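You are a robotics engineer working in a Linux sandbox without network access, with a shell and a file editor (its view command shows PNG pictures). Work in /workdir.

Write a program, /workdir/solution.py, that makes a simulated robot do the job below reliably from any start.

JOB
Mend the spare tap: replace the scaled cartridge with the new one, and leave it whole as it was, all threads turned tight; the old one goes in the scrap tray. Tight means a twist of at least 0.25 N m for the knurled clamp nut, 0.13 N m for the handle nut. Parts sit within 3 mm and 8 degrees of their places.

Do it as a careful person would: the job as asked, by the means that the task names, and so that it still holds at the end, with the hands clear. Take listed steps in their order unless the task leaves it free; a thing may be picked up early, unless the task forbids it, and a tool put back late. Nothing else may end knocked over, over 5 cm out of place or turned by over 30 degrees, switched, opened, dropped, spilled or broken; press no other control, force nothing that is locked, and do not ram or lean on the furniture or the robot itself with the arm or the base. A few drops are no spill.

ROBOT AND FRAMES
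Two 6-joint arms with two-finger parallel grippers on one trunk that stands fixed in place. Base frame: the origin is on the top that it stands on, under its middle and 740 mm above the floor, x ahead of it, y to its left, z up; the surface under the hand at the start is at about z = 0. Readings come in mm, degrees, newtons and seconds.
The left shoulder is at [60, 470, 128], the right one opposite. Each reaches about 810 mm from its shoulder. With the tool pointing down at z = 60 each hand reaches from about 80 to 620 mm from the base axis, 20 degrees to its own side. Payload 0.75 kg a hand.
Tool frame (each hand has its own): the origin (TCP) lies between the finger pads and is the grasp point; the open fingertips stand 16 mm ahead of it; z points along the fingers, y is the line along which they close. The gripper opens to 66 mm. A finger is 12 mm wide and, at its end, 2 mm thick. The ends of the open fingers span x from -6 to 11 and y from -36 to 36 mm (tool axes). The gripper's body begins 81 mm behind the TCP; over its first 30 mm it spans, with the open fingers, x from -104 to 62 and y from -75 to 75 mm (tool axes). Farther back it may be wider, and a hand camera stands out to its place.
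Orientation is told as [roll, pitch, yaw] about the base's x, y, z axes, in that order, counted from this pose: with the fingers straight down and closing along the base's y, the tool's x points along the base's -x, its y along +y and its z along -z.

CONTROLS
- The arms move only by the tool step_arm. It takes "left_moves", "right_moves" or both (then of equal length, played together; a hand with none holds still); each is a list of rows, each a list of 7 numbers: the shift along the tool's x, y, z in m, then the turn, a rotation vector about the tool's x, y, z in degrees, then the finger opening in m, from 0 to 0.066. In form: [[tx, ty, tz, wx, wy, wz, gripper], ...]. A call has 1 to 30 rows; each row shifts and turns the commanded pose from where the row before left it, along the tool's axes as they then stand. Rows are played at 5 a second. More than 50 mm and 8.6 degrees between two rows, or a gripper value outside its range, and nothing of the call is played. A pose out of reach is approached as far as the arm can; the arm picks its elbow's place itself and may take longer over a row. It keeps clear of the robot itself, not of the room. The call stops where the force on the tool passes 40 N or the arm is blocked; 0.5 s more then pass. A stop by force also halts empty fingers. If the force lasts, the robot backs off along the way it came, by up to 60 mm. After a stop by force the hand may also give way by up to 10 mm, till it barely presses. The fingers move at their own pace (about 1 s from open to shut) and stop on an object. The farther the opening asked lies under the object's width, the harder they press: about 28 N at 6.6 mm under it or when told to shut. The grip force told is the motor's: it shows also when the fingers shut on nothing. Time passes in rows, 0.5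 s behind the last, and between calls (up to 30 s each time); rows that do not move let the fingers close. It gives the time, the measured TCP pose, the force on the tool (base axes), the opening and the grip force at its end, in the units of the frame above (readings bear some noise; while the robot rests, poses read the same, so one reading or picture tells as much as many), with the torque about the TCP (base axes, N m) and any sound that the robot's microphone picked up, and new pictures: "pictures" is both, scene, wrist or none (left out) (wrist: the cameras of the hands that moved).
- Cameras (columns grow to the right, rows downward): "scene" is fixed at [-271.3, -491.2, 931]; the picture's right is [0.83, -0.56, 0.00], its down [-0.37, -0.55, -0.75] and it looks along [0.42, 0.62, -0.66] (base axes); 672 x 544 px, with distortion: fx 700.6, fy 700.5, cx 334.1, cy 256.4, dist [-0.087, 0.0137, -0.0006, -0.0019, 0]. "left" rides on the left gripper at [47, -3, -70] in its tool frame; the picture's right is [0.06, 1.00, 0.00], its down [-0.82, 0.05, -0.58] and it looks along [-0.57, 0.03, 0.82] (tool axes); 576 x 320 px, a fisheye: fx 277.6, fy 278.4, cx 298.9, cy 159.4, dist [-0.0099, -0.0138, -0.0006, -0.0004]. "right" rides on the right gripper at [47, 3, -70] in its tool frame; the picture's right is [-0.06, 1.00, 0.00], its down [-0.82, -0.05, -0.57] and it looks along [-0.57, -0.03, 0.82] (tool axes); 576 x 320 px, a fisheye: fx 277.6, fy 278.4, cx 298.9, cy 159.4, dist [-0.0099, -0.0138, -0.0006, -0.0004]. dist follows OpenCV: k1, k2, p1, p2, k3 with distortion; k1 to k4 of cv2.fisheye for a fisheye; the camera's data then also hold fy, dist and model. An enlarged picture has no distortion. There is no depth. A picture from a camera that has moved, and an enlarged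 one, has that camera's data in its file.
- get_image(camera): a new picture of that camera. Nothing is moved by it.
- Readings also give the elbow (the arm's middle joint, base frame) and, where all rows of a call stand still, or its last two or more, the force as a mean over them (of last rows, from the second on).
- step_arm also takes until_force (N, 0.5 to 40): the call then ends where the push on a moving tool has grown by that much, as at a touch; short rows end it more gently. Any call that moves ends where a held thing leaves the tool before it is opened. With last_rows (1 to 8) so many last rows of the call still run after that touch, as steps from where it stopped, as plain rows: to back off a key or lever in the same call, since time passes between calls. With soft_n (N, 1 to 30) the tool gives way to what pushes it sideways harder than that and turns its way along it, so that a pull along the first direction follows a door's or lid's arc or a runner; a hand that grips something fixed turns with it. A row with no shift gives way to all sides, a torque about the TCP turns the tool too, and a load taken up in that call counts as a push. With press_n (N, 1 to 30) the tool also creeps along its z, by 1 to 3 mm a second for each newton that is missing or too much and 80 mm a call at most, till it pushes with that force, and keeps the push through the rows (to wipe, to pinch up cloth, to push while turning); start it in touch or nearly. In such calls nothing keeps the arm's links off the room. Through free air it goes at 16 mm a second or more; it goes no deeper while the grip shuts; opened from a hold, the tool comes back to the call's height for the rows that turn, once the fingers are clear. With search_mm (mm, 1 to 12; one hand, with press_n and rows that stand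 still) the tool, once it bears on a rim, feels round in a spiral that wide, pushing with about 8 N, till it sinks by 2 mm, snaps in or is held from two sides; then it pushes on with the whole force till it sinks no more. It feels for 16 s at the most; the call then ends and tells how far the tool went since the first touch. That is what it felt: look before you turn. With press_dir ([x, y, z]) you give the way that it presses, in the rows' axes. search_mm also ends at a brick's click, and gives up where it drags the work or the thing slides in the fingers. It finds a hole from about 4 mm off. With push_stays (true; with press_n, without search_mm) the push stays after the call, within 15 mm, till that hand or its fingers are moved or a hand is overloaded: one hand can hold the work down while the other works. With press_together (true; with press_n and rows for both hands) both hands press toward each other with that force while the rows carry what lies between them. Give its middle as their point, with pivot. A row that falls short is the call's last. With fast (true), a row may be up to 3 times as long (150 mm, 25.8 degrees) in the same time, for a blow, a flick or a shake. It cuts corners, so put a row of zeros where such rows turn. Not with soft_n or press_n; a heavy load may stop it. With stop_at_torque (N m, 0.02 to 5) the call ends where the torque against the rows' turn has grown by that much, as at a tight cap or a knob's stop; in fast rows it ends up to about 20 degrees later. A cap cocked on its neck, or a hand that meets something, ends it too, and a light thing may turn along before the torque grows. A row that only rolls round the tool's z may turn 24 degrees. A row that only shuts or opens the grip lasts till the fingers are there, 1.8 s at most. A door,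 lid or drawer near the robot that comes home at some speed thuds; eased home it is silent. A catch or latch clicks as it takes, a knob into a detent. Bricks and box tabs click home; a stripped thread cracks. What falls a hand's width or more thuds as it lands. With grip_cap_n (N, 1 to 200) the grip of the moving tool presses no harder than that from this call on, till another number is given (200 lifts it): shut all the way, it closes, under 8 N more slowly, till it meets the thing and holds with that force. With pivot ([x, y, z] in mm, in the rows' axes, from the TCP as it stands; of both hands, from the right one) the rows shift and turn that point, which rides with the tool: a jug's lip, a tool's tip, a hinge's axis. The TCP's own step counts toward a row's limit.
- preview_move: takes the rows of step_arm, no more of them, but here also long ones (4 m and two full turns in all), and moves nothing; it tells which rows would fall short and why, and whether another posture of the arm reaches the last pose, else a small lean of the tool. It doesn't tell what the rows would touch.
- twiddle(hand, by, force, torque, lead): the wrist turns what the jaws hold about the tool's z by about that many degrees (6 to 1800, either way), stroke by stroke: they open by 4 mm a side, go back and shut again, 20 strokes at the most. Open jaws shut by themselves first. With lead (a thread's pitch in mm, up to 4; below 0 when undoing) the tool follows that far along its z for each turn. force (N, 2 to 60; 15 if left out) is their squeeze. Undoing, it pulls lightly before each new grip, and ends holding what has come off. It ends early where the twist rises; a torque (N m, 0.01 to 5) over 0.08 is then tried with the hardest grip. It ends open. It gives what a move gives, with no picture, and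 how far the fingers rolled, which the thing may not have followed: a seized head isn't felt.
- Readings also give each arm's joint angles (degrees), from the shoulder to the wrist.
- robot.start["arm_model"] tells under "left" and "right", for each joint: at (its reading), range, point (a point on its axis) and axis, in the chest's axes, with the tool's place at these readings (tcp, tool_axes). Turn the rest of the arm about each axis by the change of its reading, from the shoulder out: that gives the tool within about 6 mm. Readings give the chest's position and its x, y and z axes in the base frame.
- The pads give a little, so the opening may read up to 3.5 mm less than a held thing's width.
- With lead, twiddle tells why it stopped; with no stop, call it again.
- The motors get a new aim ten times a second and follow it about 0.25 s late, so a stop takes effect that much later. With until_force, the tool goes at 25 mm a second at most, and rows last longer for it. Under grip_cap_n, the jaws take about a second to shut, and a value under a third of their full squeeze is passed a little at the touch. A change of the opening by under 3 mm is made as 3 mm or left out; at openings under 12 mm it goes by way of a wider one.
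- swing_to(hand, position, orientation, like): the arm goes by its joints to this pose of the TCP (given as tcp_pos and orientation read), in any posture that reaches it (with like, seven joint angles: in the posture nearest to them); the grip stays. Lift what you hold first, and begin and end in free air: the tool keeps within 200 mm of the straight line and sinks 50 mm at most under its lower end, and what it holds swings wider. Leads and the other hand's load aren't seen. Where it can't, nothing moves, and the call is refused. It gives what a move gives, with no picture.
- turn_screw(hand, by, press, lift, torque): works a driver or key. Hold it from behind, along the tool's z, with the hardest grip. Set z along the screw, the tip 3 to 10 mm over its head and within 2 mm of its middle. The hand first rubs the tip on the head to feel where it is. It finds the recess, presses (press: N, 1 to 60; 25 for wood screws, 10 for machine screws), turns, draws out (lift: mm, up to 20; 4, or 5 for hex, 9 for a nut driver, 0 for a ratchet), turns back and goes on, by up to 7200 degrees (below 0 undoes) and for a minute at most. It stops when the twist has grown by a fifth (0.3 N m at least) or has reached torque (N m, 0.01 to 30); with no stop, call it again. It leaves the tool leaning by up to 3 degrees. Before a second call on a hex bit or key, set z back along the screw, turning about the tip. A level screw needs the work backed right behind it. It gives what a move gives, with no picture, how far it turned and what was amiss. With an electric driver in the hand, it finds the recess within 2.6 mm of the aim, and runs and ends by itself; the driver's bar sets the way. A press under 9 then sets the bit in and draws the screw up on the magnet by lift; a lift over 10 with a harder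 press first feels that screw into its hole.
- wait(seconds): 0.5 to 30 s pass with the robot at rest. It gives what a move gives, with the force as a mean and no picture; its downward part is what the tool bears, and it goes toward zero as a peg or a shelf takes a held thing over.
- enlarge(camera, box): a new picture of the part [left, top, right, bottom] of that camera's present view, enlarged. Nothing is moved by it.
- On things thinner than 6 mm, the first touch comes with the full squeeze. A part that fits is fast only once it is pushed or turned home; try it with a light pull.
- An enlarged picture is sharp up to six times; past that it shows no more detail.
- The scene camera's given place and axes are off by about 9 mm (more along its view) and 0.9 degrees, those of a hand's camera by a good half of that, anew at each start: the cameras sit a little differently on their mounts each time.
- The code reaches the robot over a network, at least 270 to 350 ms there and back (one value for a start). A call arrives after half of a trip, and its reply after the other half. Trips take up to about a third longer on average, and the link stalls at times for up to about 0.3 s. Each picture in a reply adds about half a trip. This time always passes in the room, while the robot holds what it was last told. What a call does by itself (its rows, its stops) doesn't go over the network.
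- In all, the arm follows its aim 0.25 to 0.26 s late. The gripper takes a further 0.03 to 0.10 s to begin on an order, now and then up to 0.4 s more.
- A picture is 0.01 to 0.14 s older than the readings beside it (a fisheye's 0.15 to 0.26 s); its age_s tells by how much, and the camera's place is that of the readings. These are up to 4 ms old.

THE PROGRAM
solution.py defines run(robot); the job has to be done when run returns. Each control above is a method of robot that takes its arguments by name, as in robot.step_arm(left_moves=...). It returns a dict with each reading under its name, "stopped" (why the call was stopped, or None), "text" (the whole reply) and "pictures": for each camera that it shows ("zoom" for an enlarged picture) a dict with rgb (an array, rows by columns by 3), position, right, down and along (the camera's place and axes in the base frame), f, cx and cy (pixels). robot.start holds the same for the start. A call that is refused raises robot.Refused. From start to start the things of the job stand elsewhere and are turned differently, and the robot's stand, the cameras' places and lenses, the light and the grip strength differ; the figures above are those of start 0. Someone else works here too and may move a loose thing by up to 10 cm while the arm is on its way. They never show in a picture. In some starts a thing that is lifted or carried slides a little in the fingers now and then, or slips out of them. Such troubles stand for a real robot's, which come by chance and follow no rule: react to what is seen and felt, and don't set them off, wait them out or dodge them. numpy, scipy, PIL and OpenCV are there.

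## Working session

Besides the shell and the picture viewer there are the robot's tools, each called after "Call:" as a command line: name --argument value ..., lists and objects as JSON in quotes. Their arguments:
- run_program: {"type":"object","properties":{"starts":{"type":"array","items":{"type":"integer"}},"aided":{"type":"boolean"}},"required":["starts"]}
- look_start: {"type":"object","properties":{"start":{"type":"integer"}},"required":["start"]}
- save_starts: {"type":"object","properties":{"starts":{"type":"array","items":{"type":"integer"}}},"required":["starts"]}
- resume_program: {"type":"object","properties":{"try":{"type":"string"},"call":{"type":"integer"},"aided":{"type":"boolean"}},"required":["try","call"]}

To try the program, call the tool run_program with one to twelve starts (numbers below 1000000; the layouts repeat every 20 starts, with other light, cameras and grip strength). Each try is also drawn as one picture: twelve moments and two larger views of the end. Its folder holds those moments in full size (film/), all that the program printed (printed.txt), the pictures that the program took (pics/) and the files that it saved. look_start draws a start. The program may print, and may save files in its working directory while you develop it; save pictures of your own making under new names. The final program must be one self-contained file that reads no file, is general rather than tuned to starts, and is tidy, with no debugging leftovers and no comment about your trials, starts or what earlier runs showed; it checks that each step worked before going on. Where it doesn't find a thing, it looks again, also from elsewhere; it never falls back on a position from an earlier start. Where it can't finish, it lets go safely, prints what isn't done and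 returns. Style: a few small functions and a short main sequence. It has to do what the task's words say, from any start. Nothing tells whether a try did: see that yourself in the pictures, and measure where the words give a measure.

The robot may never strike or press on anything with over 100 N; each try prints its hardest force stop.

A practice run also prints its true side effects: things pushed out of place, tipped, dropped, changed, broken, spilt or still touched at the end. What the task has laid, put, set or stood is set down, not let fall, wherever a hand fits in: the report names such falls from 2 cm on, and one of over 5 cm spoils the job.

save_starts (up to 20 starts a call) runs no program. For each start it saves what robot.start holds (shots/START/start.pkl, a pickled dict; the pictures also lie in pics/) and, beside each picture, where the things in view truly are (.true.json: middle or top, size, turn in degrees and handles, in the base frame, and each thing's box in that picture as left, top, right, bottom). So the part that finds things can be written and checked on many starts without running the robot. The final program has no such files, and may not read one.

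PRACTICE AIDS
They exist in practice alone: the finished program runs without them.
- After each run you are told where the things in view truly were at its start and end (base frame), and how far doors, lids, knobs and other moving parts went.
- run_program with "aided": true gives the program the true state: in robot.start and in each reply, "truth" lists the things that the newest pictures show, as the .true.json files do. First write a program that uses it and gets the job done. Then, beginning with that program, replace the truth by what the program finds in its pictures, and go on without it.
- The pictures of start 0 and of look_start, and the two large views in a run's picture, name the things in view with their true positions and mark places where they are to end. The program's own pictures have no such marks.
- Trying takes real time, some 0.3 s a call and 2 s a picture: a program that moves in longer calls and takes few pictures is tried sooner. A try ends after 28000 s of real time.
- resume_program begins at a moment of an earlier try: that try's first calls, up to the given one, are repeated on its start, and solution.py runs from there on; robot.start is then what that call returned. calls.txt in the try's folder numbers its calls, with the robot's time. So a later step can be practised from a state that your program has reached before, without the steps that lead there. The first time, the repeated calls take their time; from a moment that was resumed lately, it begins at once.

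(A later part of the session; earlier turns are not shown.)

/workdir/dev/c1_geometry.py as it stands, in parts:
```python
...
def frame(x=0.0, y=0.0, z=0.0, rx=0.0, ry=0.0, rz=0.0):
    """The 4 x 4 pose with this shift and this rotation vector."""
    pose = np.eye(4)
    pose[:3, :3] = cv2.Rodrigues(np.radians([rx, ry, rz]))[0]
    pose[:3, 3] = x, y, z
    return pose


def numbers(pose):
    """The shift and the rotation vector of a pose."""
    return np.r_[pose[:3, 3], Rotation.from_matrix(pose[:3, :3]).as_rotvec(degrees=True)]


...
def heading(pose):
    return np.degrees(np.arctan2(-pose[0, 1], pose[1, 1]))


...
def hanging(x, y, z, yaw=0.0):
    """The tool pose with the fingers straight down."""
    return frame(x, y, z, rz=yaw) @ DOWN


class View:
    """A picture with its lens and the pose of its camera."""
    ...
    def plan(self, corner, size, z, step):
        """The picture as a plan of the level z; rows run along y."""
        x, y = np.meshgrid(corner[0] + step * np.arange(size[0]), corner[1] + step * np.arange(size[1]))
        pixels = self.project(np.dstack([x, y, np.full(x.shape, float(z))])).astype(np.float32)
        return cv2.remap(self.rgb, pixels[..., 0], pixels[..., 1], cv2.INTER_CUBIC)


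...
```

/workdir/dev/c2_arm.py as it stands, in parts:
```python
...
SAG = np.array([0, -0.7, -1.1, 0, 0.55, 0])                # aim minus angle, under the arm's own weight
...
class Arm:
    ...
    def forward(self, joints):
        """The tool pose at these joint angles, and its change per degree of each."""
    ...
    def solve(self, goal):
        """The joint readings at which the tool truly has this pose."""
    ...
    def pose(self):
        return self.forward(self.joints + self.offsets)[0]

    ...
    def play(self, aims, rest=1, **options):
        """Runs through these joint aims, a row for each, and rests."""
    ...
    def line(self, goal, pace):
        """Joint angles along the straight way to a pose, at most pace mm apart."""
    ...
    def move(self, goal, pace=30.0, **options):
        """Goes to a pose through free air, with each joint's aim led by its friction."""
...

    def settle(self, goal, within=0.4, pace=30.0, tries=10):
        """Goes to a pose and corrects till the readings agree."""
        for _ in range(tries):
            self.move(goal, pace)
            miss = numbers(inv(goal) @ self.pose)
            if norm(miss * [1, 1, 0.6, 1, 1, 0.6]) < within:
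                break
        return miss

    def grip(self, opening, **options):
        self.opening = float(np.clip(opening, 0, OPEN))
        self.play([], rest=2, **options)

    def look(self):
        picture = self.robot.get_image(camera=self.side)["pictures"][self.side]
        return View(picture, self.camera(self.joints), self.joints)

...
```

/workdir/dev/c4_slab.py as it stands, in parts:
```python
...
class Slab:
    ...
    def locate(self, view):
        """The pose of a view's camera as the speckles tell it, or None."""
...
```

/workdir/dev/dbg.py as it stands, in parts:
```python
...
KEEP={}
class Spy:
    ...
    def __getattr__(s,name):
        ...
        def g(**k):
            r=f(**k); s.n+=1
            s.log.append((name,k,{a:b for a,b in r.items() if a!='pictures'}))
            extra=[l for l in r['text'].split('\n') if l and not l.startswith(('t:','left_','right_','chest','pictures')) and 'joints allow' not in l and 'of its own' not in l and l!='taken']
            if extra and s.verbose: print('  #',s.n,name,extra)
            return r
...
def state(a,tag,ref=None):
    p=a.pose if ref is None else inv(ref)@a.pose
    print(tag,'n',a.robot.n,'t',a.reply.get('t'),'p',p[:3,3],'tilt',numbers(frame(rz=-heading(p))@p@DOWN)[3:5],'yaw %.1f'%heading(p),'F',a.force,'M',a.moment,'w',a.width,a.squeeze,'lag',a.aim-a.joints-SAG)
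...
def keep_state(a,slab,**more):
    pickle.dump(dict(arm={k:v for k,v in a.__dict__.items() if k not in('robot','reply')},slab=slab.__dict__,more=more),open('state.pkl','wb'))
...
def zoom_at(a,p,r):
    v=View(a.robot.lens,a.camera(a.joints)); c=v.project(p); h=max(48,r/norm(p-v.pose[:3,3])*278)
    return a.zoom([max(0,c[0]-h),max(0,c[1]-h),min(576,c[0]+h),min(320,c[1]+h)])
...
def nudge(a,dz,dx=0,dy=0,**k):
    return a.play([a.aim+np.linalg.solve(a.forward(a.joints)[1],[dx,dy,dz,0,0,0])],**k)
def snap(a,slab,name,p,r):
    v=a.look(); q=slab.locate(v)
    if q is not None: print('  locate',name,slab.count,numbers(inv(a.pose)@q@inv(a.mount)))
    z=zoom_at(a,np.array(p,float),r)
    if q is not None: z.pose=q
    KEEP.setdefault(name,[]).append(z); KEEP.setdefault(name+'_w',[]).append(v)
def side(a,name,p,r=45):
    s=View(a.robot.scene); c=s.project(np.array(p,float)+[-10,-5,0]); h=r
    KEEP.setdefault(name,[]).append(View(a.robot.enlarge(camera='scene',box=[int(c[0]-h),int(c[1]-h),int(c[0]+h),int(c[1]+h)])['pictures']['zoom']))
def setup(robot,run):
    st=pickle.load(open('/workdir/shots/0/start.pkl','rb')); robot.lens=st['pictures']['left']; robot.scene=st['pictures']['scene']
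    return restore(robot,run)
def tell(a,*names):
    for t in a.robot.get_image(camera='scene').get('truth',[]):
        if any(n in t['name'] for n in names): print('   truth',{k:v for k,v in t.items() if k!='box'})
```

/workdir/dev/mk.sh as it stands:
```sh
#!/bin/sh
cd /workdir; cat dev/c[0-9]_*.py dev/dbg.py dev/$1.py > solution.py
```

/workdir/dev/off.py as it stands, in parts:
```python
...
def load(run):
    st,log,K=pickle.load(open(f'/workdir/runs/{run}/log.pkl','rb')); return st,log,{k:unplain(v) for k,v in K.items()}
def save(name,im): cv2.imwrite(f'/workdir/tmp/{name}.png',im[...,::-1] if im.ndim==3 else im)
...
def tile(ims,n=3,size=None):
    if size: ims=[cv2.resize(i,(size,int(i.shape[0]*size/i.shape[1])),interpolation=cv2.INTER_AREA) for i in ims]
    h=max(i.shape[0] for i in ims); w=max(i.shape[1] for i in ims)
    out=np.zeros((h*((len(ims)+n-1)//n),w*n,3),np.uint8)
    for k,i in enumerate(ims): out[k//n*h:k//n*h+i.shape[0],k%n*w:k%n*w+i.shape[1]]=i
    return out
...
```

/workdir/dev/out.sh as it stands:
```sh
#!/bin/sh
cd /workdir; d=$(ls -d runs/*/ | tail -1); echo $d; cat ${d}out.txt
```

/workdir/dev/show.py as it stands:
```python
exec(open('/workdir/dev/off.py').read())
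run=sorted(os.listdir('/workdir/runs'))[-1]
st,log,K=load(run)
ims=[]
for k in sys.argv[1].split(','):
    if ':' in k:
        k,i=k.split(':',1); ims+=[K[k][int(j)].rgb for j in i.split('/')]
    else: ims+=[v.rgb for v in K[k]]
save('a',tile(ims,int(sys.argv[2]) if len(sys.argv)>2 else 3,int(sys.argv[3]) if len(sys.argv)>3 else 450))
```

```bash
cd /workdir; dev/out.sh
```

```text
runs/009_start0/
0 0.1 [-0.01  0.    0.    0.16  0.41  0.01  0.04  0.1   0.2   0.01  0.18  0.01] others [0.   0.1  0.13 0.22 0.11 0.16]
0 -0.1 [ 0.01  0.01 -0.05 -0.    0.   -0.01 -0.14 -0.02 -0.27 -0.02 -0.29 -0.07] others [0.   0.06 0.07 0.14 0.08 0.21]
0 0.1 [ 0.01 -0.01 -0.    0.03  0.41 -0.    0.01  0.07  0.01  0.18  0.01  0.18] others [0.   0.06 0.1  0.28 0.09 0.23]
1 0.15 [-0.   -0.05 -0.01 -0.    0.21  0.28  0.03 -0.03  0.39 -0.01  0.1   0.36] others [0.06 0.   0.1  0.09 0.36 0.16]
1 -0.15 [-0.    0.01 -0.   -0.03  0.01 -0.08 -0.01 -0.02 -0.32  0.01 -0.26 -0.01] others [0.04 0.   0.09 0.06 0.19 0.04]
1 0.15 [-0.09 -0.    0.06 -0.01 -0.01  0.    0.09  0.03  0.02  0.21  0.12  0.34] others [0.06 0.   0.09 0.06 0.27 0.06]
2 0.15 [ 0.   -0.01  0.14  0.44  0.04  0.    0.04  0.03  0.11  0.3   0.04  0.22] others [0.05 0.09 0.   0.06 0.4  0.1 ]
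2 -0.15 [ 0.05  0.05 -0.01 -0.07 -0.   -0.07 -0.13 -0.23 -0.06 -0.05 -0.17 -0.21] others [0.04 0.06 0.   0.07 0.25 0.08]
2 0.15 [ 0.06  0.01 -0.03  0.02  0.    0.11  0.06  0.22 -0.   -0.06  0.22  0.17] others [0.07 0.05 0.   0.14 0.45 0.3 ]
3 0.1 [-0.    0.21 -0.    0.08 -0.06  0.15  0.07  0.14  0.07  0.22  0.    0.  ] others [0.06 0.05 0.17 0.   0.14 0.14]
3 -0.1 [ 0.    0.    0.07 -0.    0.   -0.21 -0.   -0.   -0.06 -0.14 -0.   -0.21] others [0.04 0.05 0.08 0.   0.08 0.05]
3 0.1 [-0.    0.    0.   -0.    0.    0.    0.06  0.64 -0.   -0.    0.01  0.  ] others [0.05 0.05 0.06 0.   0.19 0.15]
4 0.1 [ 0.07 -0.   -0.02  0.05 -0.    0.2   0.02 -0.02  0.52 -0.    0.02  0.  ] others [0.06 0.08 0.1  0.21 0.   0.08]
4 -0.1 [ 0.02 -0.    0.02  0.02 -0.    0.02 -0.42  0.    0.   -0.07 -0.06 -0.06] others [0.04 0.04 0.05 0.1  0.   0.31]
4 0.1 [-0.1   0.   -0.02 -0.02 -0.01 -0.02  0.33 -0.    0.02 -0.02 -0.    0.34] others [0.05 0.08 0.09 0.06 0.   0.11]
5 0.2 [-0.01  0.52  0.    0.05 -0.01  0.64  0.15  0.    0.4   0.04  0.06  0.02] others [0.08 0.03 0.03 0.16 0.23 0.  ]
5 -0.2 [ 0.   -0.01  0.01 -0.07 -0.26 -0.09 -0.5   0.01 -0.01 -0.65  0.   -0.49] others [0.07 0.09 0.07 0.17 0.05 0.  ]
5 0.2 [-0.    0.29  0.51  0.05  0.    0.37  0.13  0.1  -0.01  0.45  0.37 -0.  ] others [0.07 0.06 0.05 0.1  0.31 0.  ]
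```

```bash
cd /workdir; cat > dev/e7.py <<'E'
def main(robot):
    a,slab,more=setup(robot,'007_start0')
    T=frame(280.17,208.29,0)
    a.move(T@hanging(0,0,260,0)); a.move(T@hanging(0,60,260,0)); a.move(hanging(330,330,200,0))
    for zz in (190,110):
      g=hanging(350,330,zz,0); a.move(g); qg=a.solve(g)
      up=a.solve(hanging(350,330,zz+12,0))-qg
      for name,back,shape in (('A',up+[.7,0,0,.7,0,1.5],[1,1,0]),('B',up+[.7,0,0,.7,0,1.5],[1,1,.6,.3,.1,0]),('C',up+[1.2,-1,1,1.2,0,2],[1,1,.75,.5,.25,0]),('D',up+[.7,-1,1,.7,0,1.5],[1,-.6,.4,-.25,.15,0])):
        E=[];Q=[]
        for k in range(9):
            aim=qg+SAG
            a.play([aim+back*s for s in shape],rest=1)
            E.append(numbers(inv(g)@a.pose)); Q.append(a.joints-qg)
        print(zz,name,'back',back,'std',np.std(E[1:],0),'qmean',np.mean(Q[1:],0),'qstd',np.std(Q[1:],0))
E
dev/mk.sh e7
```

```text
(no output)
```

Call:
resume_program --try "007_start0" --call 75

```text
start 0: the program ran to its end; ended at 309 s after 78 calls; force stops 0; side effects: none; picture: runs/010_start0/film.png
truly, at the start (base frame, mm): new cartridge middle [69.0, 69.0, 41.0], turned -1.0 degrees; tap handle middle [270.0, 237.0, 154.0], turned -180.0 degrees; dome cover middle [270.0, 202.0, 117.0], turned 180.0 degrees; handle nut middle [270.0, 203.0, 174.0], turned -180.0 degrees; scrap top [287.0, -13.0, 4.0], turned 125.0 degrees; water filter base middle [270.0, -518.0, 34.0], turned -90.0 degrees; housing seal middle [405.0, -427.0, 19.0], turned -90.0 degrees; housing seal middle [405.0, -517.0, 19.0], turned -90.0 degrees; sediment cartridge middle [305.0, -282.0, 50.0], turned -90.0 degrees; seal rest middle [405.0, -517.0, 8.0], turned -90.0 degrees; carbon cartridge middle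 [205.0, -282.0, 50.0], turned -90.0 degrees; mineral cartridge middle [405.0, -282.0, 50.0], turned -90.0 degrees; housing seal middle [405.0, -607.0, 19.0], turned -90.0 degrees; spare tap body middle [270.0, 243.0, 58.0], turned 180.0 degrees; leaflet middle [576.0, -517.0, 133.0], turned -90.0 degrees; flow knob middle [325.0, -203.0, 13.0], turned -90.0 degrees
truly, at the end (base frame, mm): new cartridge middle [69.0, 69.0, 41.0], turned -1.0 degrees; tap handle middle [270.0, 237.0, 154.0], turned -180.0 degrees; dome cover middle [270.0, 202.0, 117.0], turned 180.0 degrees; handle nut middle [270.0, 203.0, 174.0], turned -180.0 degrees; scrap top [287.0, -13.0, 4.0], turned 125.0 degrees; spare tap body middle [270.0, 243.0, 58.0], turned 180.0 degrees; leaflet middle [524.0, 92.0, 133.0], turned -97.0 degrees; water filter base middle [270.0, -518.0, 34.0], turned -90.0 degrees; housing seal middle [405.0, -427.0, 19.0], turned -90.0 degrees; housing seal middle [405.0, -517.0, 19.0], turned -90.0 degrees; sediment cartridge middle [305.0, -282.0, 50.0], turned -90.0 degrees; seal rest middle [405.0, -517.0, 8.0], turned -90.0 degrees; carbon cartridge middle [205.0, -282.0, 50.0], turned -90.0 degrees; mineral cartridge middle [405.0, -282.0, 50.0], turned -90.0 degrees; housing seal middle [405.0, -607.0, 19.0], turned -90.0 degrees; scrap tray middle [287.0, -13.0, 11.0], turned 125.0 degrees
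```

```bash
cd /workdir; dev/out.sh
```

```text
runs/010_start0/
190 A back [ 0.7  -0.28 -2.01  0.7   2.29  1.5 ] std [0.82 0.64 1.16 0.15 0.17 0.17] qmean [ 0.11  0.13 -0.23  0.23  0.12  0.06] qstd [0.12 0.19 0.12 0.13 0.18 0.27]
190 B back [ 0.7  -0.28 -2.01  0.7   2.29  1.5 ] std [0.48 0.56 1.1  0.09 0.13 0.15] qmean [ 0.21 -0.1  -0.26  0.29  0.1   0.17] qstd [0.09 0.02 0.22 0.1  0.16 0.12]
190 C back [ 1.2  -1.28 -1.01  1.2   2.29  2.  ] std [0.61 0.78 0.79 0.11 0.12 0.16] qmean [ 0.3  -0.46 -0.07  0.31  0.06  0.32] qstd [0.16 0.1  0.19 0.1  0.17 0.19]
190 D back [ 0.7  -1.28 -1.01  0.7   2.29  1.5 ] std [0.94 0.78 0.52 0.12 0.14 0.14] qmean [ 0.37 -0.1   0.32  0.18 -0.26  0.34] qstd [0.12 0.18 0.17 0.07 0.18 0.2 ]
110 A back [ 0.7  -0.89 -1.45  0.7   2.34  1.5 ] std [0.82 0.83 0.58 0.08 0.16 0.1 ] qmean [ 0.27 -0.03 -0.1   0.13  0.57  0.31] qstd [0.19 0.03 0.13 0.1  0.17 0.26]
110 B back [ 0.7  -0.89 -1.45  0.7   2.34  1.5 ] std [0.49 0.93 0.37 0.1  0.13 0.13] qmean [ 0.13 -0.08 -0.12  0.22  0.57  0.21] qstd [0.14 0.08 0.13 0.09 0.15 0.21]
110 C back [ 1.2  -1.89 -0.45  1.2   2.34  2.  ] std [0.53 0.61 0.88 0.1  0.27 0.1 ] qmean [ 0.02 -0.01 -0.03  0.25  0.51 -0.11] qstd [0.15 0.18 0.04 0.14 0.16 0.2 ]
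110 D back [ 0.7  -1.89 -0.45  0.7   2.34  1.5 ] std [0.62 0.27 0.97 0.09 0.17 0.1 ] qmean [ 0.01  0.26  0.32  0.2   0.01 -0.11] qstd [0.08 0.2  0.16 0.06 0.16 0.11]
```

```bash
cd /workdir
cat > tmp/t.py <<'E'
exec(open('dev/off.py').read())
ims=[]
for s in (0,3,7,10,11,12,16,17,19,9):
    st=pickle.load(open(f'shots/{s}/start.pkl','rb'))
    im=View(st['pictures']['scene']).plan((-100,-300),(400,550),0,2).copy()
    for x in range(0,700,100): cv2.line(im,((x+100)//2,0),((x+100)//2,550),(255,255,0) if x==0 else (200,200,200),1)
    for y in range(-200,800,100): cv2.line(im,(0,(y+300)//2),(400,(y+300)//2),(255,255,0) if y==0 else (200,200,200),1)
    im=np.ascontiguousarray(im[::-1]); cv2.putText(im,str(s),(5,25),0,0.9,(0,255,255),2); ims.append(im)
save('a',tile(ims,5,320))
E
python3 tmp/t.py
```

```text
(no output)
```

View /workdir/tmp/a.png

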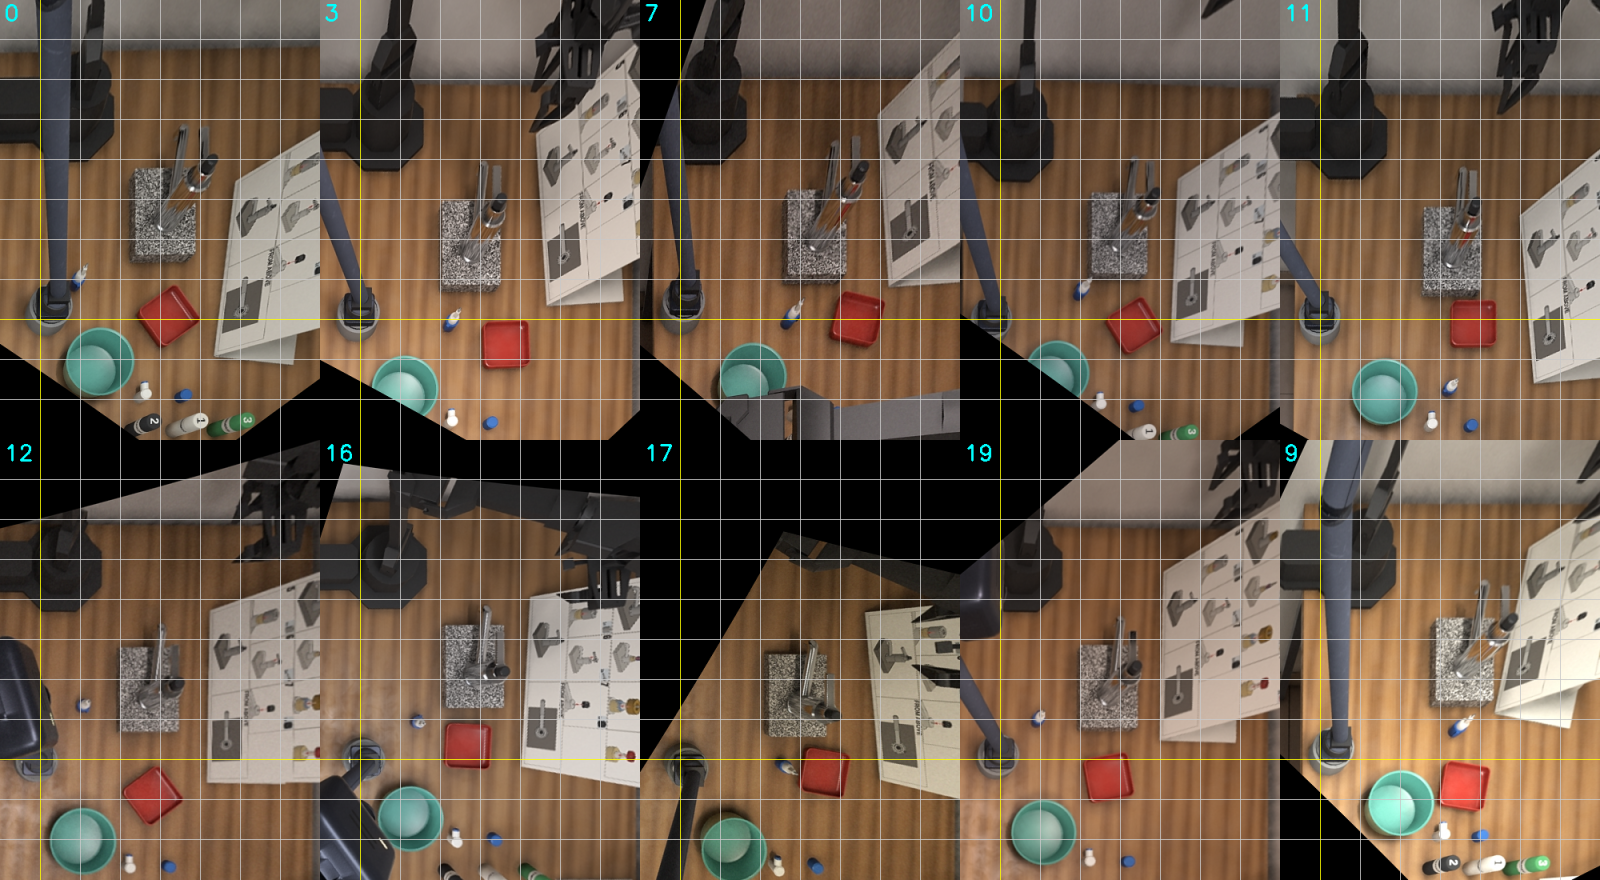

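```bash
cd /workdir; python3 - <<'E'
s=open('dev/c2_arm.py').read()
i=s.index('    def settle'); j=s.index('    def grip')
s=s[:i]+'''    def settle(self, goal, within=0.35, ahead=10.0, pace=30.0, tries=24):
        """Goes to a pose, then shakes the sticking wrist loose till the point ahead of the TCP lies on the goal's axis."""
        point = frame(z=ahead)
        self.move(goal, pace)
        for attempt in range(tries):
            miss = numbers(inv(goal @ point) @ self.pose @ point)
            rough = abs(miss[2]) > 1.0 or norm(miss[:2]) > 2.5 or norm(miss[3:5]) > 0.7 or abs(miss[5]) > 0.8
            if not rough and norm(miss[:2]) < within * (1 + attempt / 20):
                break
            if rough:
                self.move(goal, pace)
                continue
            slopes = np.array([numbers(inv(goal @ point) @ self.forward(self.joints + self.offsets + step)[0] @ point) - miss
                               for step in np.eye(6)[3:5]]).T
            step = np.r_[0, 0, 0, np.linalg.solve(slopes[:2], -miss[:2]), 0]
            step[abs(step) < 0.18 * within] = 0
            self.play([self.aim + 0.6 * step + 0.4 * np.sign(step), self.aim + 0.6 * step], rest=0)
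        self.tries = attempt
        return miss

'''+s[j:]
open('dev/c2_arm.py','w').write(s)
E
cat >> dev/dbg.py <<'E'
def relocate(a,slab,T0):
    v=a.look(); q=slab.locate(v)
    if q is None: print('no slab'); return None
    T=v.pose@inv(q)@T0; print('  tap at',numbers(T),slab.count); return T
def survey(a,slab,T0,name,ztop,r=40,views=((90,0),(0,0),(0,30),(-90,0),(-60,25))):
    for yaw,pitch in views:
        a.move(T0@hanging(0,0,ztop+45,yaw)@frame(x=10+pitch*1.6,ry=-pitch),rest=2)
        snap(a,slab,name,T0[:3,3]+[0,0,ztop-18],r)
def lower(a,goal,depth,force=6):
    a.settle(frame(z=6)@goal,within=1)
    z0=a.pose[2,3]
    for k in range(int(depth/1.5)):
        nudge(a,-1.5,rest=2)
        print('   lower z %.1f cmd %.1f'%(a.pose[2,3],z0-1.5*(k+1)),a.force)
        if a.force[2]>force+3: break
def park(a,x,y,ztcp,yaw,zs=230,w=None):
    a.move(hanging(*a.pose[:2,3],max(zs,a.pose[2,3]),heading(a.pose)),pace=10)
    a.move(hanging(x,y,zs,yaw)); a.move(hanging(x,y,ztcp+25,yaw))
    lower(a,hanging(x,y,ztcp,yaw),14); state(a,'down'); p=a.pose
    a.grip(w or min(66,a.width+14)); a.move(frame(z=50)@p,pace=10)
def partviews(a,name,x,y,ztop,r=40):
    for yaw,pitch in ((0,0),(0,30),(-80,10),(80,10)):
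        a.move(hanging(x,y,ztop+50,yaw)@frame(x=10+pitch*1.6,ry=-pitch),rest=2)
        KEEP.setdefault(name,[]).append(zoom_at(a,np.array([x,y,ztop/2]),r))
E
cat > dev/e8.py <<'E'
def main(robot):
    a,slab,more=setup(robot,'008_start0'); T0=more['T']
    park(a,230,455,19,0); tell(a,'nut')
    a.move(hanging(230,455,240,0)); a.grip(50)
    survey(a,slab,T0,'A',175)
    a.move(T0@hanging(0,0,215,0)); a.move(T0@hanging(0,0,215,90))
    T=relocate(a,slab,T0)
    print(a.settle(T@hanging(0,0,163,90),pace=10),a.tries); state(a,'at',T); snap(a,slab,'H',T[:3,3]+[0,10,160],35)
    a.grip(0); state(a,'grip',T)
    for k in range(8): nudge(a,2,rest=2); state(a,'lift',T)
    a.move(T@hanging(0,0,215,90),pace=8); snap(a,slab,'H',T[:3,3]+[0,10,200],45); side(a,'S',T[:3,3]+[0,20,185],55); tell(a,'handle')
    park(a,370,440,20,90); tell(a,'handle')
    partviews(a,'P',370,440,22,50)
    a.move(hanging(370,440,240,0)); a.grip(66)
    survey(a,slab,T0,'B',175)
    keep_state(a,slab,T=T0)
E
dev/mk.sh e8
```

```text
(no output)
```

Call:
resume_program --try "008_start0" --call 155 --aided true

```text
start 0: the program ran to its end; ended at 285 s after 4 calls; force stops 1, the hardest at 47 N; side effects: tp body was pushed out of place; tp lever is still touched; tp knob is still touched; picture: runs/011_start0/film.png
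truly, at the start (base frame, mm): new cartridge middle [69.0, 69.0, 41.0], turned -1.0 degrees; tap handle middle [270.0, 237.0, 154.0], turned -180.0 degrees; dome cover middle [270.0, 202.0, 117.0], turned 180.0 degrees; handle nut middle [270.0, 203.0, 174.0], turned -180.0 degrees; scrap top [287.0, -13.0, 4.0], turned 125.0 degrees; water filter base middle [270.0, -518.0, 34.0], turned -90.0 degrees; housing seal middle [405.0, -427.0, 19.0], turned -90.0 degrees; housing seal middle [405.0, -517.0, 19.0], turned -90.0 degrees; sediment cartridge middle [305.0, -282.0, 50.0], turned -90.0 degrees; seal rest middle [405.0, -517.0, 8.0], turned -90.0 degrees; carbon cartridge middle [205.0, -282.0, 50.0], turned -90.0 degrees; mineral cartridge middle [405.0, -282.0, 50.0], turned -90.0 degrees; housing seal middle [405.0, -607.0, 19.0], turned -90.0 degrees; spare tap body middle [270.0, 243.0, 58.0], turned 180.0 degrees; leaflet middle [576.0, -517.0, 133.0], turned -90.0 degrees; flow knob middle [325.0, -203.0, 13.0], turned -90.0 degrees
truly, at the end (base frame, mm): new cartridge middle [69.0, 69.0, 41.0], turned -1.0 degrees; tap handle middle [234.0, 472.0, 153.0], turned 172.0 degrees; dome cover middle [229.0, 438.0, 117.0], turned 172.0 degrees; handle nut middle [229.0, 439.0, 177.0], turned 179.0 degrees; scrap top [287.0, -13.0, 4.0], turned 125.0 degrees; spare tap body middle [235.0, 478.0, 58.0], turned 172.0 degrees; water filter base middle [270.0, -518.0, 34.0], turned -90.0 degrees; housing seal middle [405.0, -427.0, 19.0], turned -90.0 degrees; housing seal middle [405.0, -517.0, 19.0], turned -90.0 degrees; sediment cartridge middle [305.0, -282.0, 50.0], turned -90.0 degrees; seal rest middle [405.0, -517.0, 8.0], turned -90.0 degrees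; carbon cartridge middle [205.0, -282.0, 50.0], turned -90.0 degrees; mineral cartridge middle [405.0, -282.0, 50.0], turned -90.0 degrees; housing seal middle [405.0, -607.0, 19.0], turned -90.0 degrees; leaflet middle [576.0, -517.0, 133.0], turned -90.0 degrees; flow knob middle [325.0, -203.0, 13.0], turned -90.0 degrees
```

```bash
cd /workdir; dev/out.sh | cut -c1-170; python3 dev/show.py A:1/2,H,S,P:1,B:0/2/3 3 430
```

```text
runs/011_start0/
  # 4 step_arm ['stops so far: 1, the hardest at 47 N', 'stopped in row 5 (left hand): the force on the tool passed its limit at 47 N (the readings are from after the sto
Traceback (most recent call last):
  File "solution.py", line 507, in run
    try: main(spy)
         ~~~~^^^^^
  File "solution.py", line 575, in main
    park(a,230,455,19,0); tell(a,'nut')
    ~~~~^^^^^^^^^^^^^^^^
  File "solution.py", line 566, in park
    a.move(hanging(x,y,zs,yaw)); a.move(hanging(x,y,ztcp+25,yaw))
                                 ~~~~~~^^^^^^^^^^^^^^^^^^^^^^^^^^
  File "solution.py", line 216, in move
    raise Trouble(f"the arm was stopped: {self.reply['stopped']}")
<run_path>.Trouble: the arm was stopped: stopped in row 5 (left hand): the force on the tool passed its limit at 47 N (the readings are from after the stop); the commandeTraceback (most recent call last):
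  File "/workdir/dev/show.py", line 7, in <module>
    k,i=k.split(':',1); ims+=[K[k][int(j)].rgb for j in i.split('/')]
                              ~^^^
KeyError: 'A'
```

View /workdir/tmp/a.png

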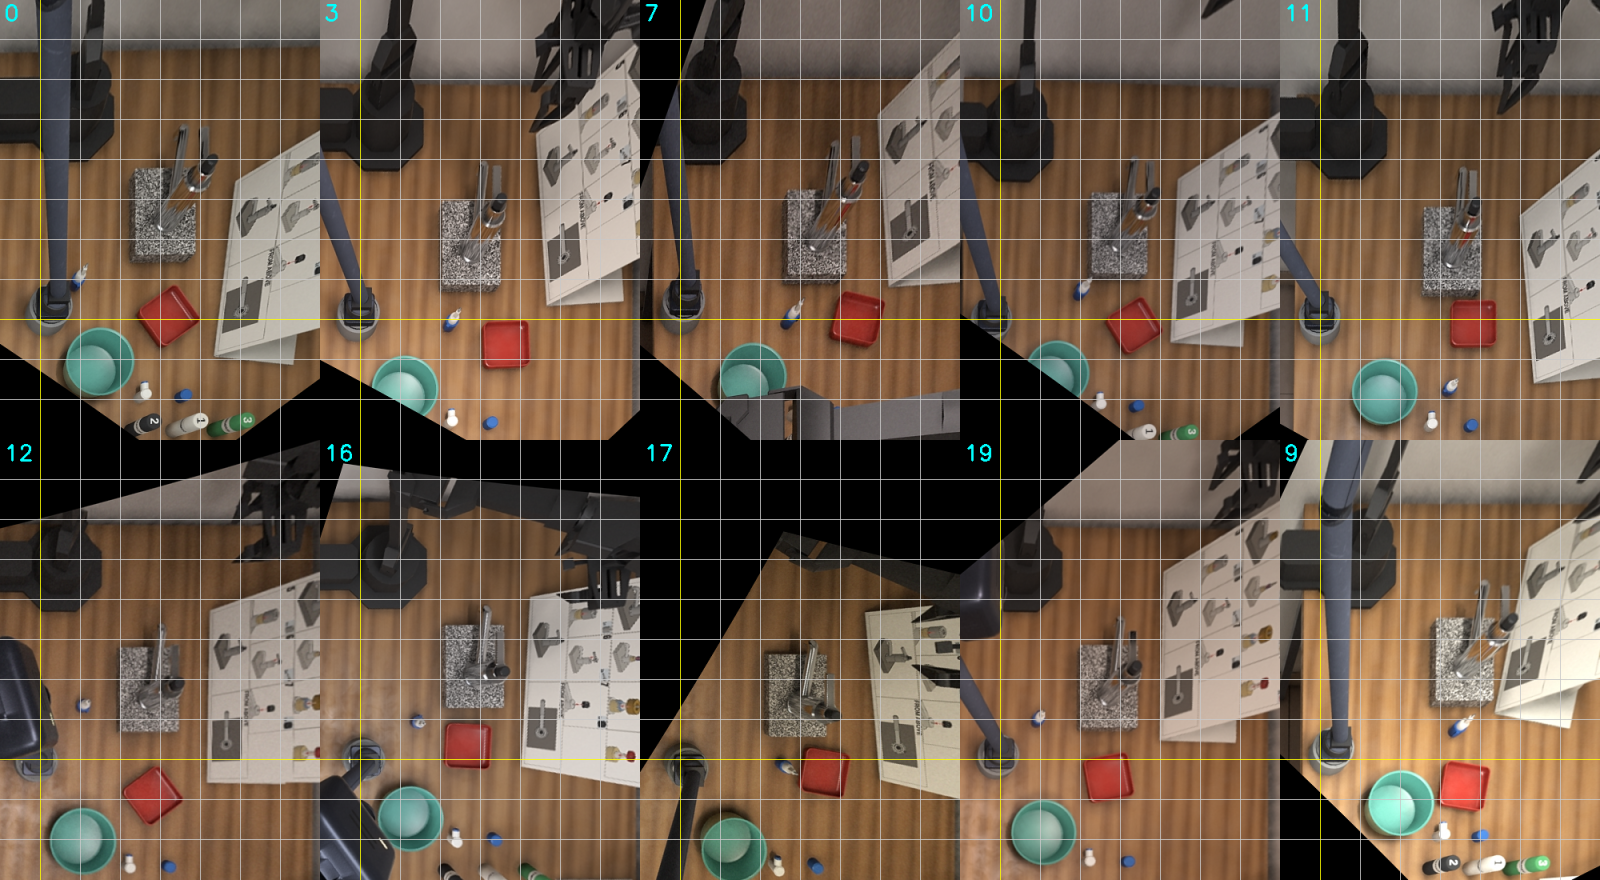

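```bash
cd /workdir; wc -l runs/008_start0/calls.txt; sed -n '74,77p;153,157p' runs/008_start0/calls.txt; tail -2 runs/008_start0/calls.txt; python3 - <<'E'
import pickle
st,log,K=pickle.load(open('runs/011_start0/log.pkl','rb'))
for n,k,r in log: print(n,r['t'],r['left_tcp_pos'],r['left_contact_force'],r['left_grip_width'])
print(log[-1][2]['stopped'])
E
```

```text
230 runs/008_start0/calls.txt
74 140.2 s get_image
75 141.4 s enlarge
76 143.1 s wait
77 144.8 s step_arm
153 269.6 s step_arm
154 271.1 s step_arm
155 272.4 s step_arm
156 274.5 s step_arm
157 278.8 s step_arm
229 397.5 s enlarge
230 398.1 s get_image
wait 273.8 [269.4, 209.1, 186.6] [2.2, -2.9, -0.6] 34.1
step_arm 276.0 [265.4, 210.4, 186.0] [-2.2, 0.9, -22.7] 19.4
step_arm 282.6 [223.9, 447.6, 225.8] [12.3, -2.9, -28.5] 19.7
step_arm 284.4 [227.1, 437.1, 181.5] [-5.1, 1.2, 1.7] 19.4
stopped in row 5 (left hand): the force on the tool passed its limit at 47 N (the readings are from after the stop); the commanded pose is now the measured one
```

```bash
cd /workdir
sed -i 's|echo \$d;|echo $d $(wc -l < ${d}calls.txt) calls;|' dev/out.sh; rm tmp/a.png
```

```text
(no output)
```

Call:
resume_program --try "008_start0" --call 230 --aided true

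```text
start 0: the program ran to its end; ended at 596 s after 103 calls; force stops 0; side effects: none; picture: runs/012_start0/film.png
truly, at the start (base frame, mm): new cartridge middle [69.0, 69.0, 41.0], turned -1.0 degrees; tap handle middle [270.0, 237.0, 154.0], turned -180.0 degrees; dome cover middle [270.0, 202.0, 117.0], turned 180.0 degrees; handle nut middle [270.0, 203.0, 174.0], turned -180.0 degrees; scrap top [287.0, -13.0, 4.0], turned 125.0 degrees; water filter base middle [270.0, -518.0, 34.0], turned -90.0 degrees; housing seal middle [405.0, -427.0, 19.0], turned -90.0 degrees; housing seal middle [405.0, -517.0, 19.0], turned -90.0 degrees; sediment cartridge middle [305.0, -282.0, 50.0], turned -90.0 degrees; seal rest middle [405.0, -517.0, 8.0], turned -90.0 degrees; carbon cartridge middle [205.0, -282.0, 50.0], turned -90.0 degrees; mineral cartridge middle [405.0, -282.0, 50.0], turned -90.0 degrees; housing seal middle [405.0, -607.0, 19.0], turned -90.0 degrees; spare tap body middle [270.0, 243.0, 58.0], turned 180.0 degrees; leaflet middle [576.0, -517.0, 133.0], turned -90.0 degrees; flow knob middle [325.0, -203.0, 13.0], turned -90.0 degrees
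truly, at the end (base frame, mm): new cartridge middle [69.0, 69.0, 41.0], turned -1.0 degrees; stop ring middle [268.0, 202.0, 132.0], turned 179.0 degrees; tap handle middle [371.0, 467.0, 9.0], turned -180.0 degrees; dome cover middle [268.0, 202.0, 117.0], turned 179.0 degrees; handle nut middle [226.0, 450.0, 9.0], turned -61.0 degrees; scaled cartridge middle [268.0, 204.0, 132.0], turned 179.0 degrees; scrap top [287.0, -13.0, 4.0], turned 125.0 degrees; spare tap body middle [269.0, 243.0, 58.0], turned 179.0 degrees; water filter base middle [270.0, -518.0, 34.0], turned -90.0 degrees; housing seal middle [405.0, -427.0, 19.0], turned -90.0 degrees; housing seal middle [405.0, -517.0, 19.0], turned -90.0 degrees; sediment cartridge middle [305.0, -282.0, 50.0], turned -90.0 degrees; seal rest middle [405.0, -517.0, 8.0], turned -90.0 degrees; leaflet middle [524.0, 92.0, 133.0], turned -97.0 degrees; scrap tray middle [287.0, -13.0, 11.0], turned 125.0 degrees; carbon cartridge middle [205.0, -282.0, 50.0], turned -90.0 degrees
```

```bash
cd /workdir; dev/out.sh | cut -c1-150; python3 dev/show.py A:1/2,H,S,P:1,B:0/2/3 3 430
```

```text
runs/012_start0/ 333 calls
   lower z 24.4 cmd 23.7 [0.6 0.9 2.7]
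   lower z 22.5 cmd 22.2 [-0.4 -1.3  3.2]
   lower z 21.9 cmd 20.7 [0.5 0.3 3.5]
   lower z 20.2 cmd 19.2 [ 1.6 -0.4  3.4]
   lower z 18.5 cmd 17.7 [-1.  -0.5  2.7]
   lower z 17.7 cmd 16.2 [0.6 0.  3.5]
   lower z 17.1 cmd 14.7 [-1.6 -0.5 13.7]
down n 16 t 427.0 p [231.05 454.21  17.15] tilt [-0.39 -0.72] yaw -0.0 F [-1.6 -0.5 13.7] M [ 0.13  0.23 -0.05] w 21.1 28.5 lag [ 0.07  0.52  0.31 -0.
   truth {'name': 'handle nut', 'centre': [226.0, 450.0, 9.0], 'size': [22.0, 22.0, 18.0], 'yaw': -61.0, 'tilt': 0, 'foot_top_z': [0.0, 18.0]}
  locate A 305 [-0.59 -2.45 -0.09 -0.01 -0.01 -0.94]
  locate A 249 [-1.7   0.19 -0.38 -0.09 -0.08 -0.91]
  locate A 113 [-0.57  0.7   1.42 -0.46 -0.17 -0.8 ]
  locate A 202 [ 0.66  1.74 -0.36  0.01  0.01 -0.9 ]
  locate A 75 [-0.37  1.11 -0.68 -0.35 -0.18 -0.87]
  tap at [277.7  207.63  -0.25   0.     0.02  -0.93] 258
[ 0.01  0.14  0.32 -0.03 -0.09 -0.05] 1
at n 41 t 479.9 p [ -0.14  -0.03 162.68] tilt [ 0.03 -0.09] yaw 90.0 F [ 0.3 -1.4  2.1] M [0.11 0.12 0.  ] w 49.9 0.1 lag [ 0.08  0.3   0.3  -0.04 -0.
  locate H 145 [-1.22 -2.65 -0.33  0.08  0.07 -1.  ]
grip n 44 t 483.2 p [ -0.05   0.37 162.2 ] tilt [-0.07 -0.08] yaw 90.1 F [ 3.  -1.9  5.2] M [ 0.17  0.15 -0.01] w 31.9 28.0 lag [ 0.09  0.37  0.13  0.
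lift n 45 t 484.6 p [ -0.15   0.36 162.2 ] tilt [-0.07 -0.18] yaw 90.2 F [ 1.4  1.  -0.4] M [-0.17 -0.07 -0.02] w 31.9 28.3 lag [ 0.04  0.25 -0.13  0.
lift n 46 t 486.1 p [ -0.15   0.46 162.3 ] tilt [-0.07 -0.18] yaw 90.2 F [ 1.2 -1.  -4.1] M [-0.16 -0.07  0.01] w 31.9 28.2 lag [ 0.05  0.19 -0.43  0.
lift n 47 t 487.6 p [ -0.14   0.46 162.6 ] tilt [-0.07 -0.18] yaw 90.2 F [ 0.7  0.  -6.2] M [-0.13 -0.05  0.  ] w 31.9 27.7 lag [ 0.05  0.12 -0.68  0.
lift n 48 t 489.1 p [ -0.03   0.47 163.58] tilt [ 0.03 -0.28] yaw 90.3 F [ 1.7 -0.5 -6.3] M [-0.13 -0.1  -0.03] w 31.9 28.1 lag [ 0.07 -0.03 -0.71  0.
lift n 49 t 490.6 p [ -0.02   0.46 164.98] tilt [ 0.02 -0.38] yaw 90.3 F [ 2.1 -0.6 -6. ] M [-0.19 -0.09  0.02] w 31.9 28.2 lag [ 0.03 -0.1  -0.74  0.
lift n 50 t 492.2 p [  0.09   0.56 166.76] tilt [ 0.12 -0.48] yaw 90.3 F [ 2.4 -1.  -6.5] M [-0.16 -0.1  -0.01] w 31.9 28.0 lag [ 0.06 -0.2  -0.67  0.
lift n 51 t 493.6 p [  0.1    0.76 168.16] tilt [ 0.12 -0.58] yaw 90.3 F [ 2.6 -1.4 -6.8] M [-0.15 -0.12  0.  ] w 31.9 28.2 lag [ 0.05 -0.24 -0.74  0.
lift n 52 t 495.1 p [ -0.09   0.56 168.85] tilt [ 0.21 -0.59] yaw 90.3 F [ 2.9 -2.2 -6.4] M [-0.15 -0.13 -0.01] w 31.9 28.2 lag [ 0.04 -0.34 -0.88  0.
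  locate H 161 [-0.78 -2.25 -0.45  0.1   0.05 -0.92]
   truth {'name': 'tap handle', 'centre': [268.0, 236.0, 202.0], 'size': [33.0, 101.0, 22.0], 'yaw': 179.0, 'tilt': 3, 'foot_top_z': [189.0, 216.0]}
   truth {'name': 'handle nut', 'centre': [226.0, 450.0, 9.0], 'size': [22.0, 22.0, 18.0], 'yaw': -61.0, 'tilt': 0, 'foot_top_z': [0.0, 18.0]}
   lower z 26.8 cmd 25.2 [ 3.9 -0.8 -3.4]
   lower z 26.9 cmd 23.7 [ 3.1  0.6 -2.1]
   lower z 26.9 cmd 22.2 [ 5.6 -0.1 -1.3]
   lower z 26.8 cmd 20.7 [ 3.8 -0.6 -0.5]
   lower z 26.5 cmd 19.2 [ 3.7 -0.9  0.3]
   lower z 26.4 cmd 17.7 [ 2.  -0.4  0.7]
   lower z 25.7 cmd 16.2 [-0.1  0.3  1.7]
   lower z 23.8 cmd 14.7 [1.  0.  2.2]
   lower z 21.6 cmd 13.2 [ 1.8 -0.3  2. ]
down n 74 t 527.9 p [376.53 438.38  21.61] tilt [-1.95  0.06] yaw 89.8 F [ 1.8 -0.3  2. ] M [ 0.01  0.19 -0.01] w 31.9 28.0 lag [-0.15  0.86  0.37  0.
   truth {'name': 'tap handle', 'centre': [371.0, 467.0, 9.0], 'size': [33.0, 101.0, 22.0], 'yaw': -180.0, 'tilt': 8, 'foot_top_z': [-9.0, 26.0]}
   truth {'name': 'handle nut', 'centre': [226.0, 450.0, 9.0], 'size': [22.0, 22.0, 18.0], 'yaw': -61.0, 'tilt': 0, 'foot_top_z': [0.0, 18.0]}
  locate B 320 [-0.76 -2.48 -0.1   0.03  0.05 -0.92]
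  locate B 314 [-1.6   0.25 -0.1  -0.02 -0.06 -0.98]
  locate B 117 [-0.09  0.79  1.71 -0.53 -0.32 -0.86]
  locate B 216 [ 0.79  1.52 -0.43 -0.04  0.07 -0.93]
  locate B 115 [-0.55  0.96 -0.42 -0.36 -0.22 -0.86]
```

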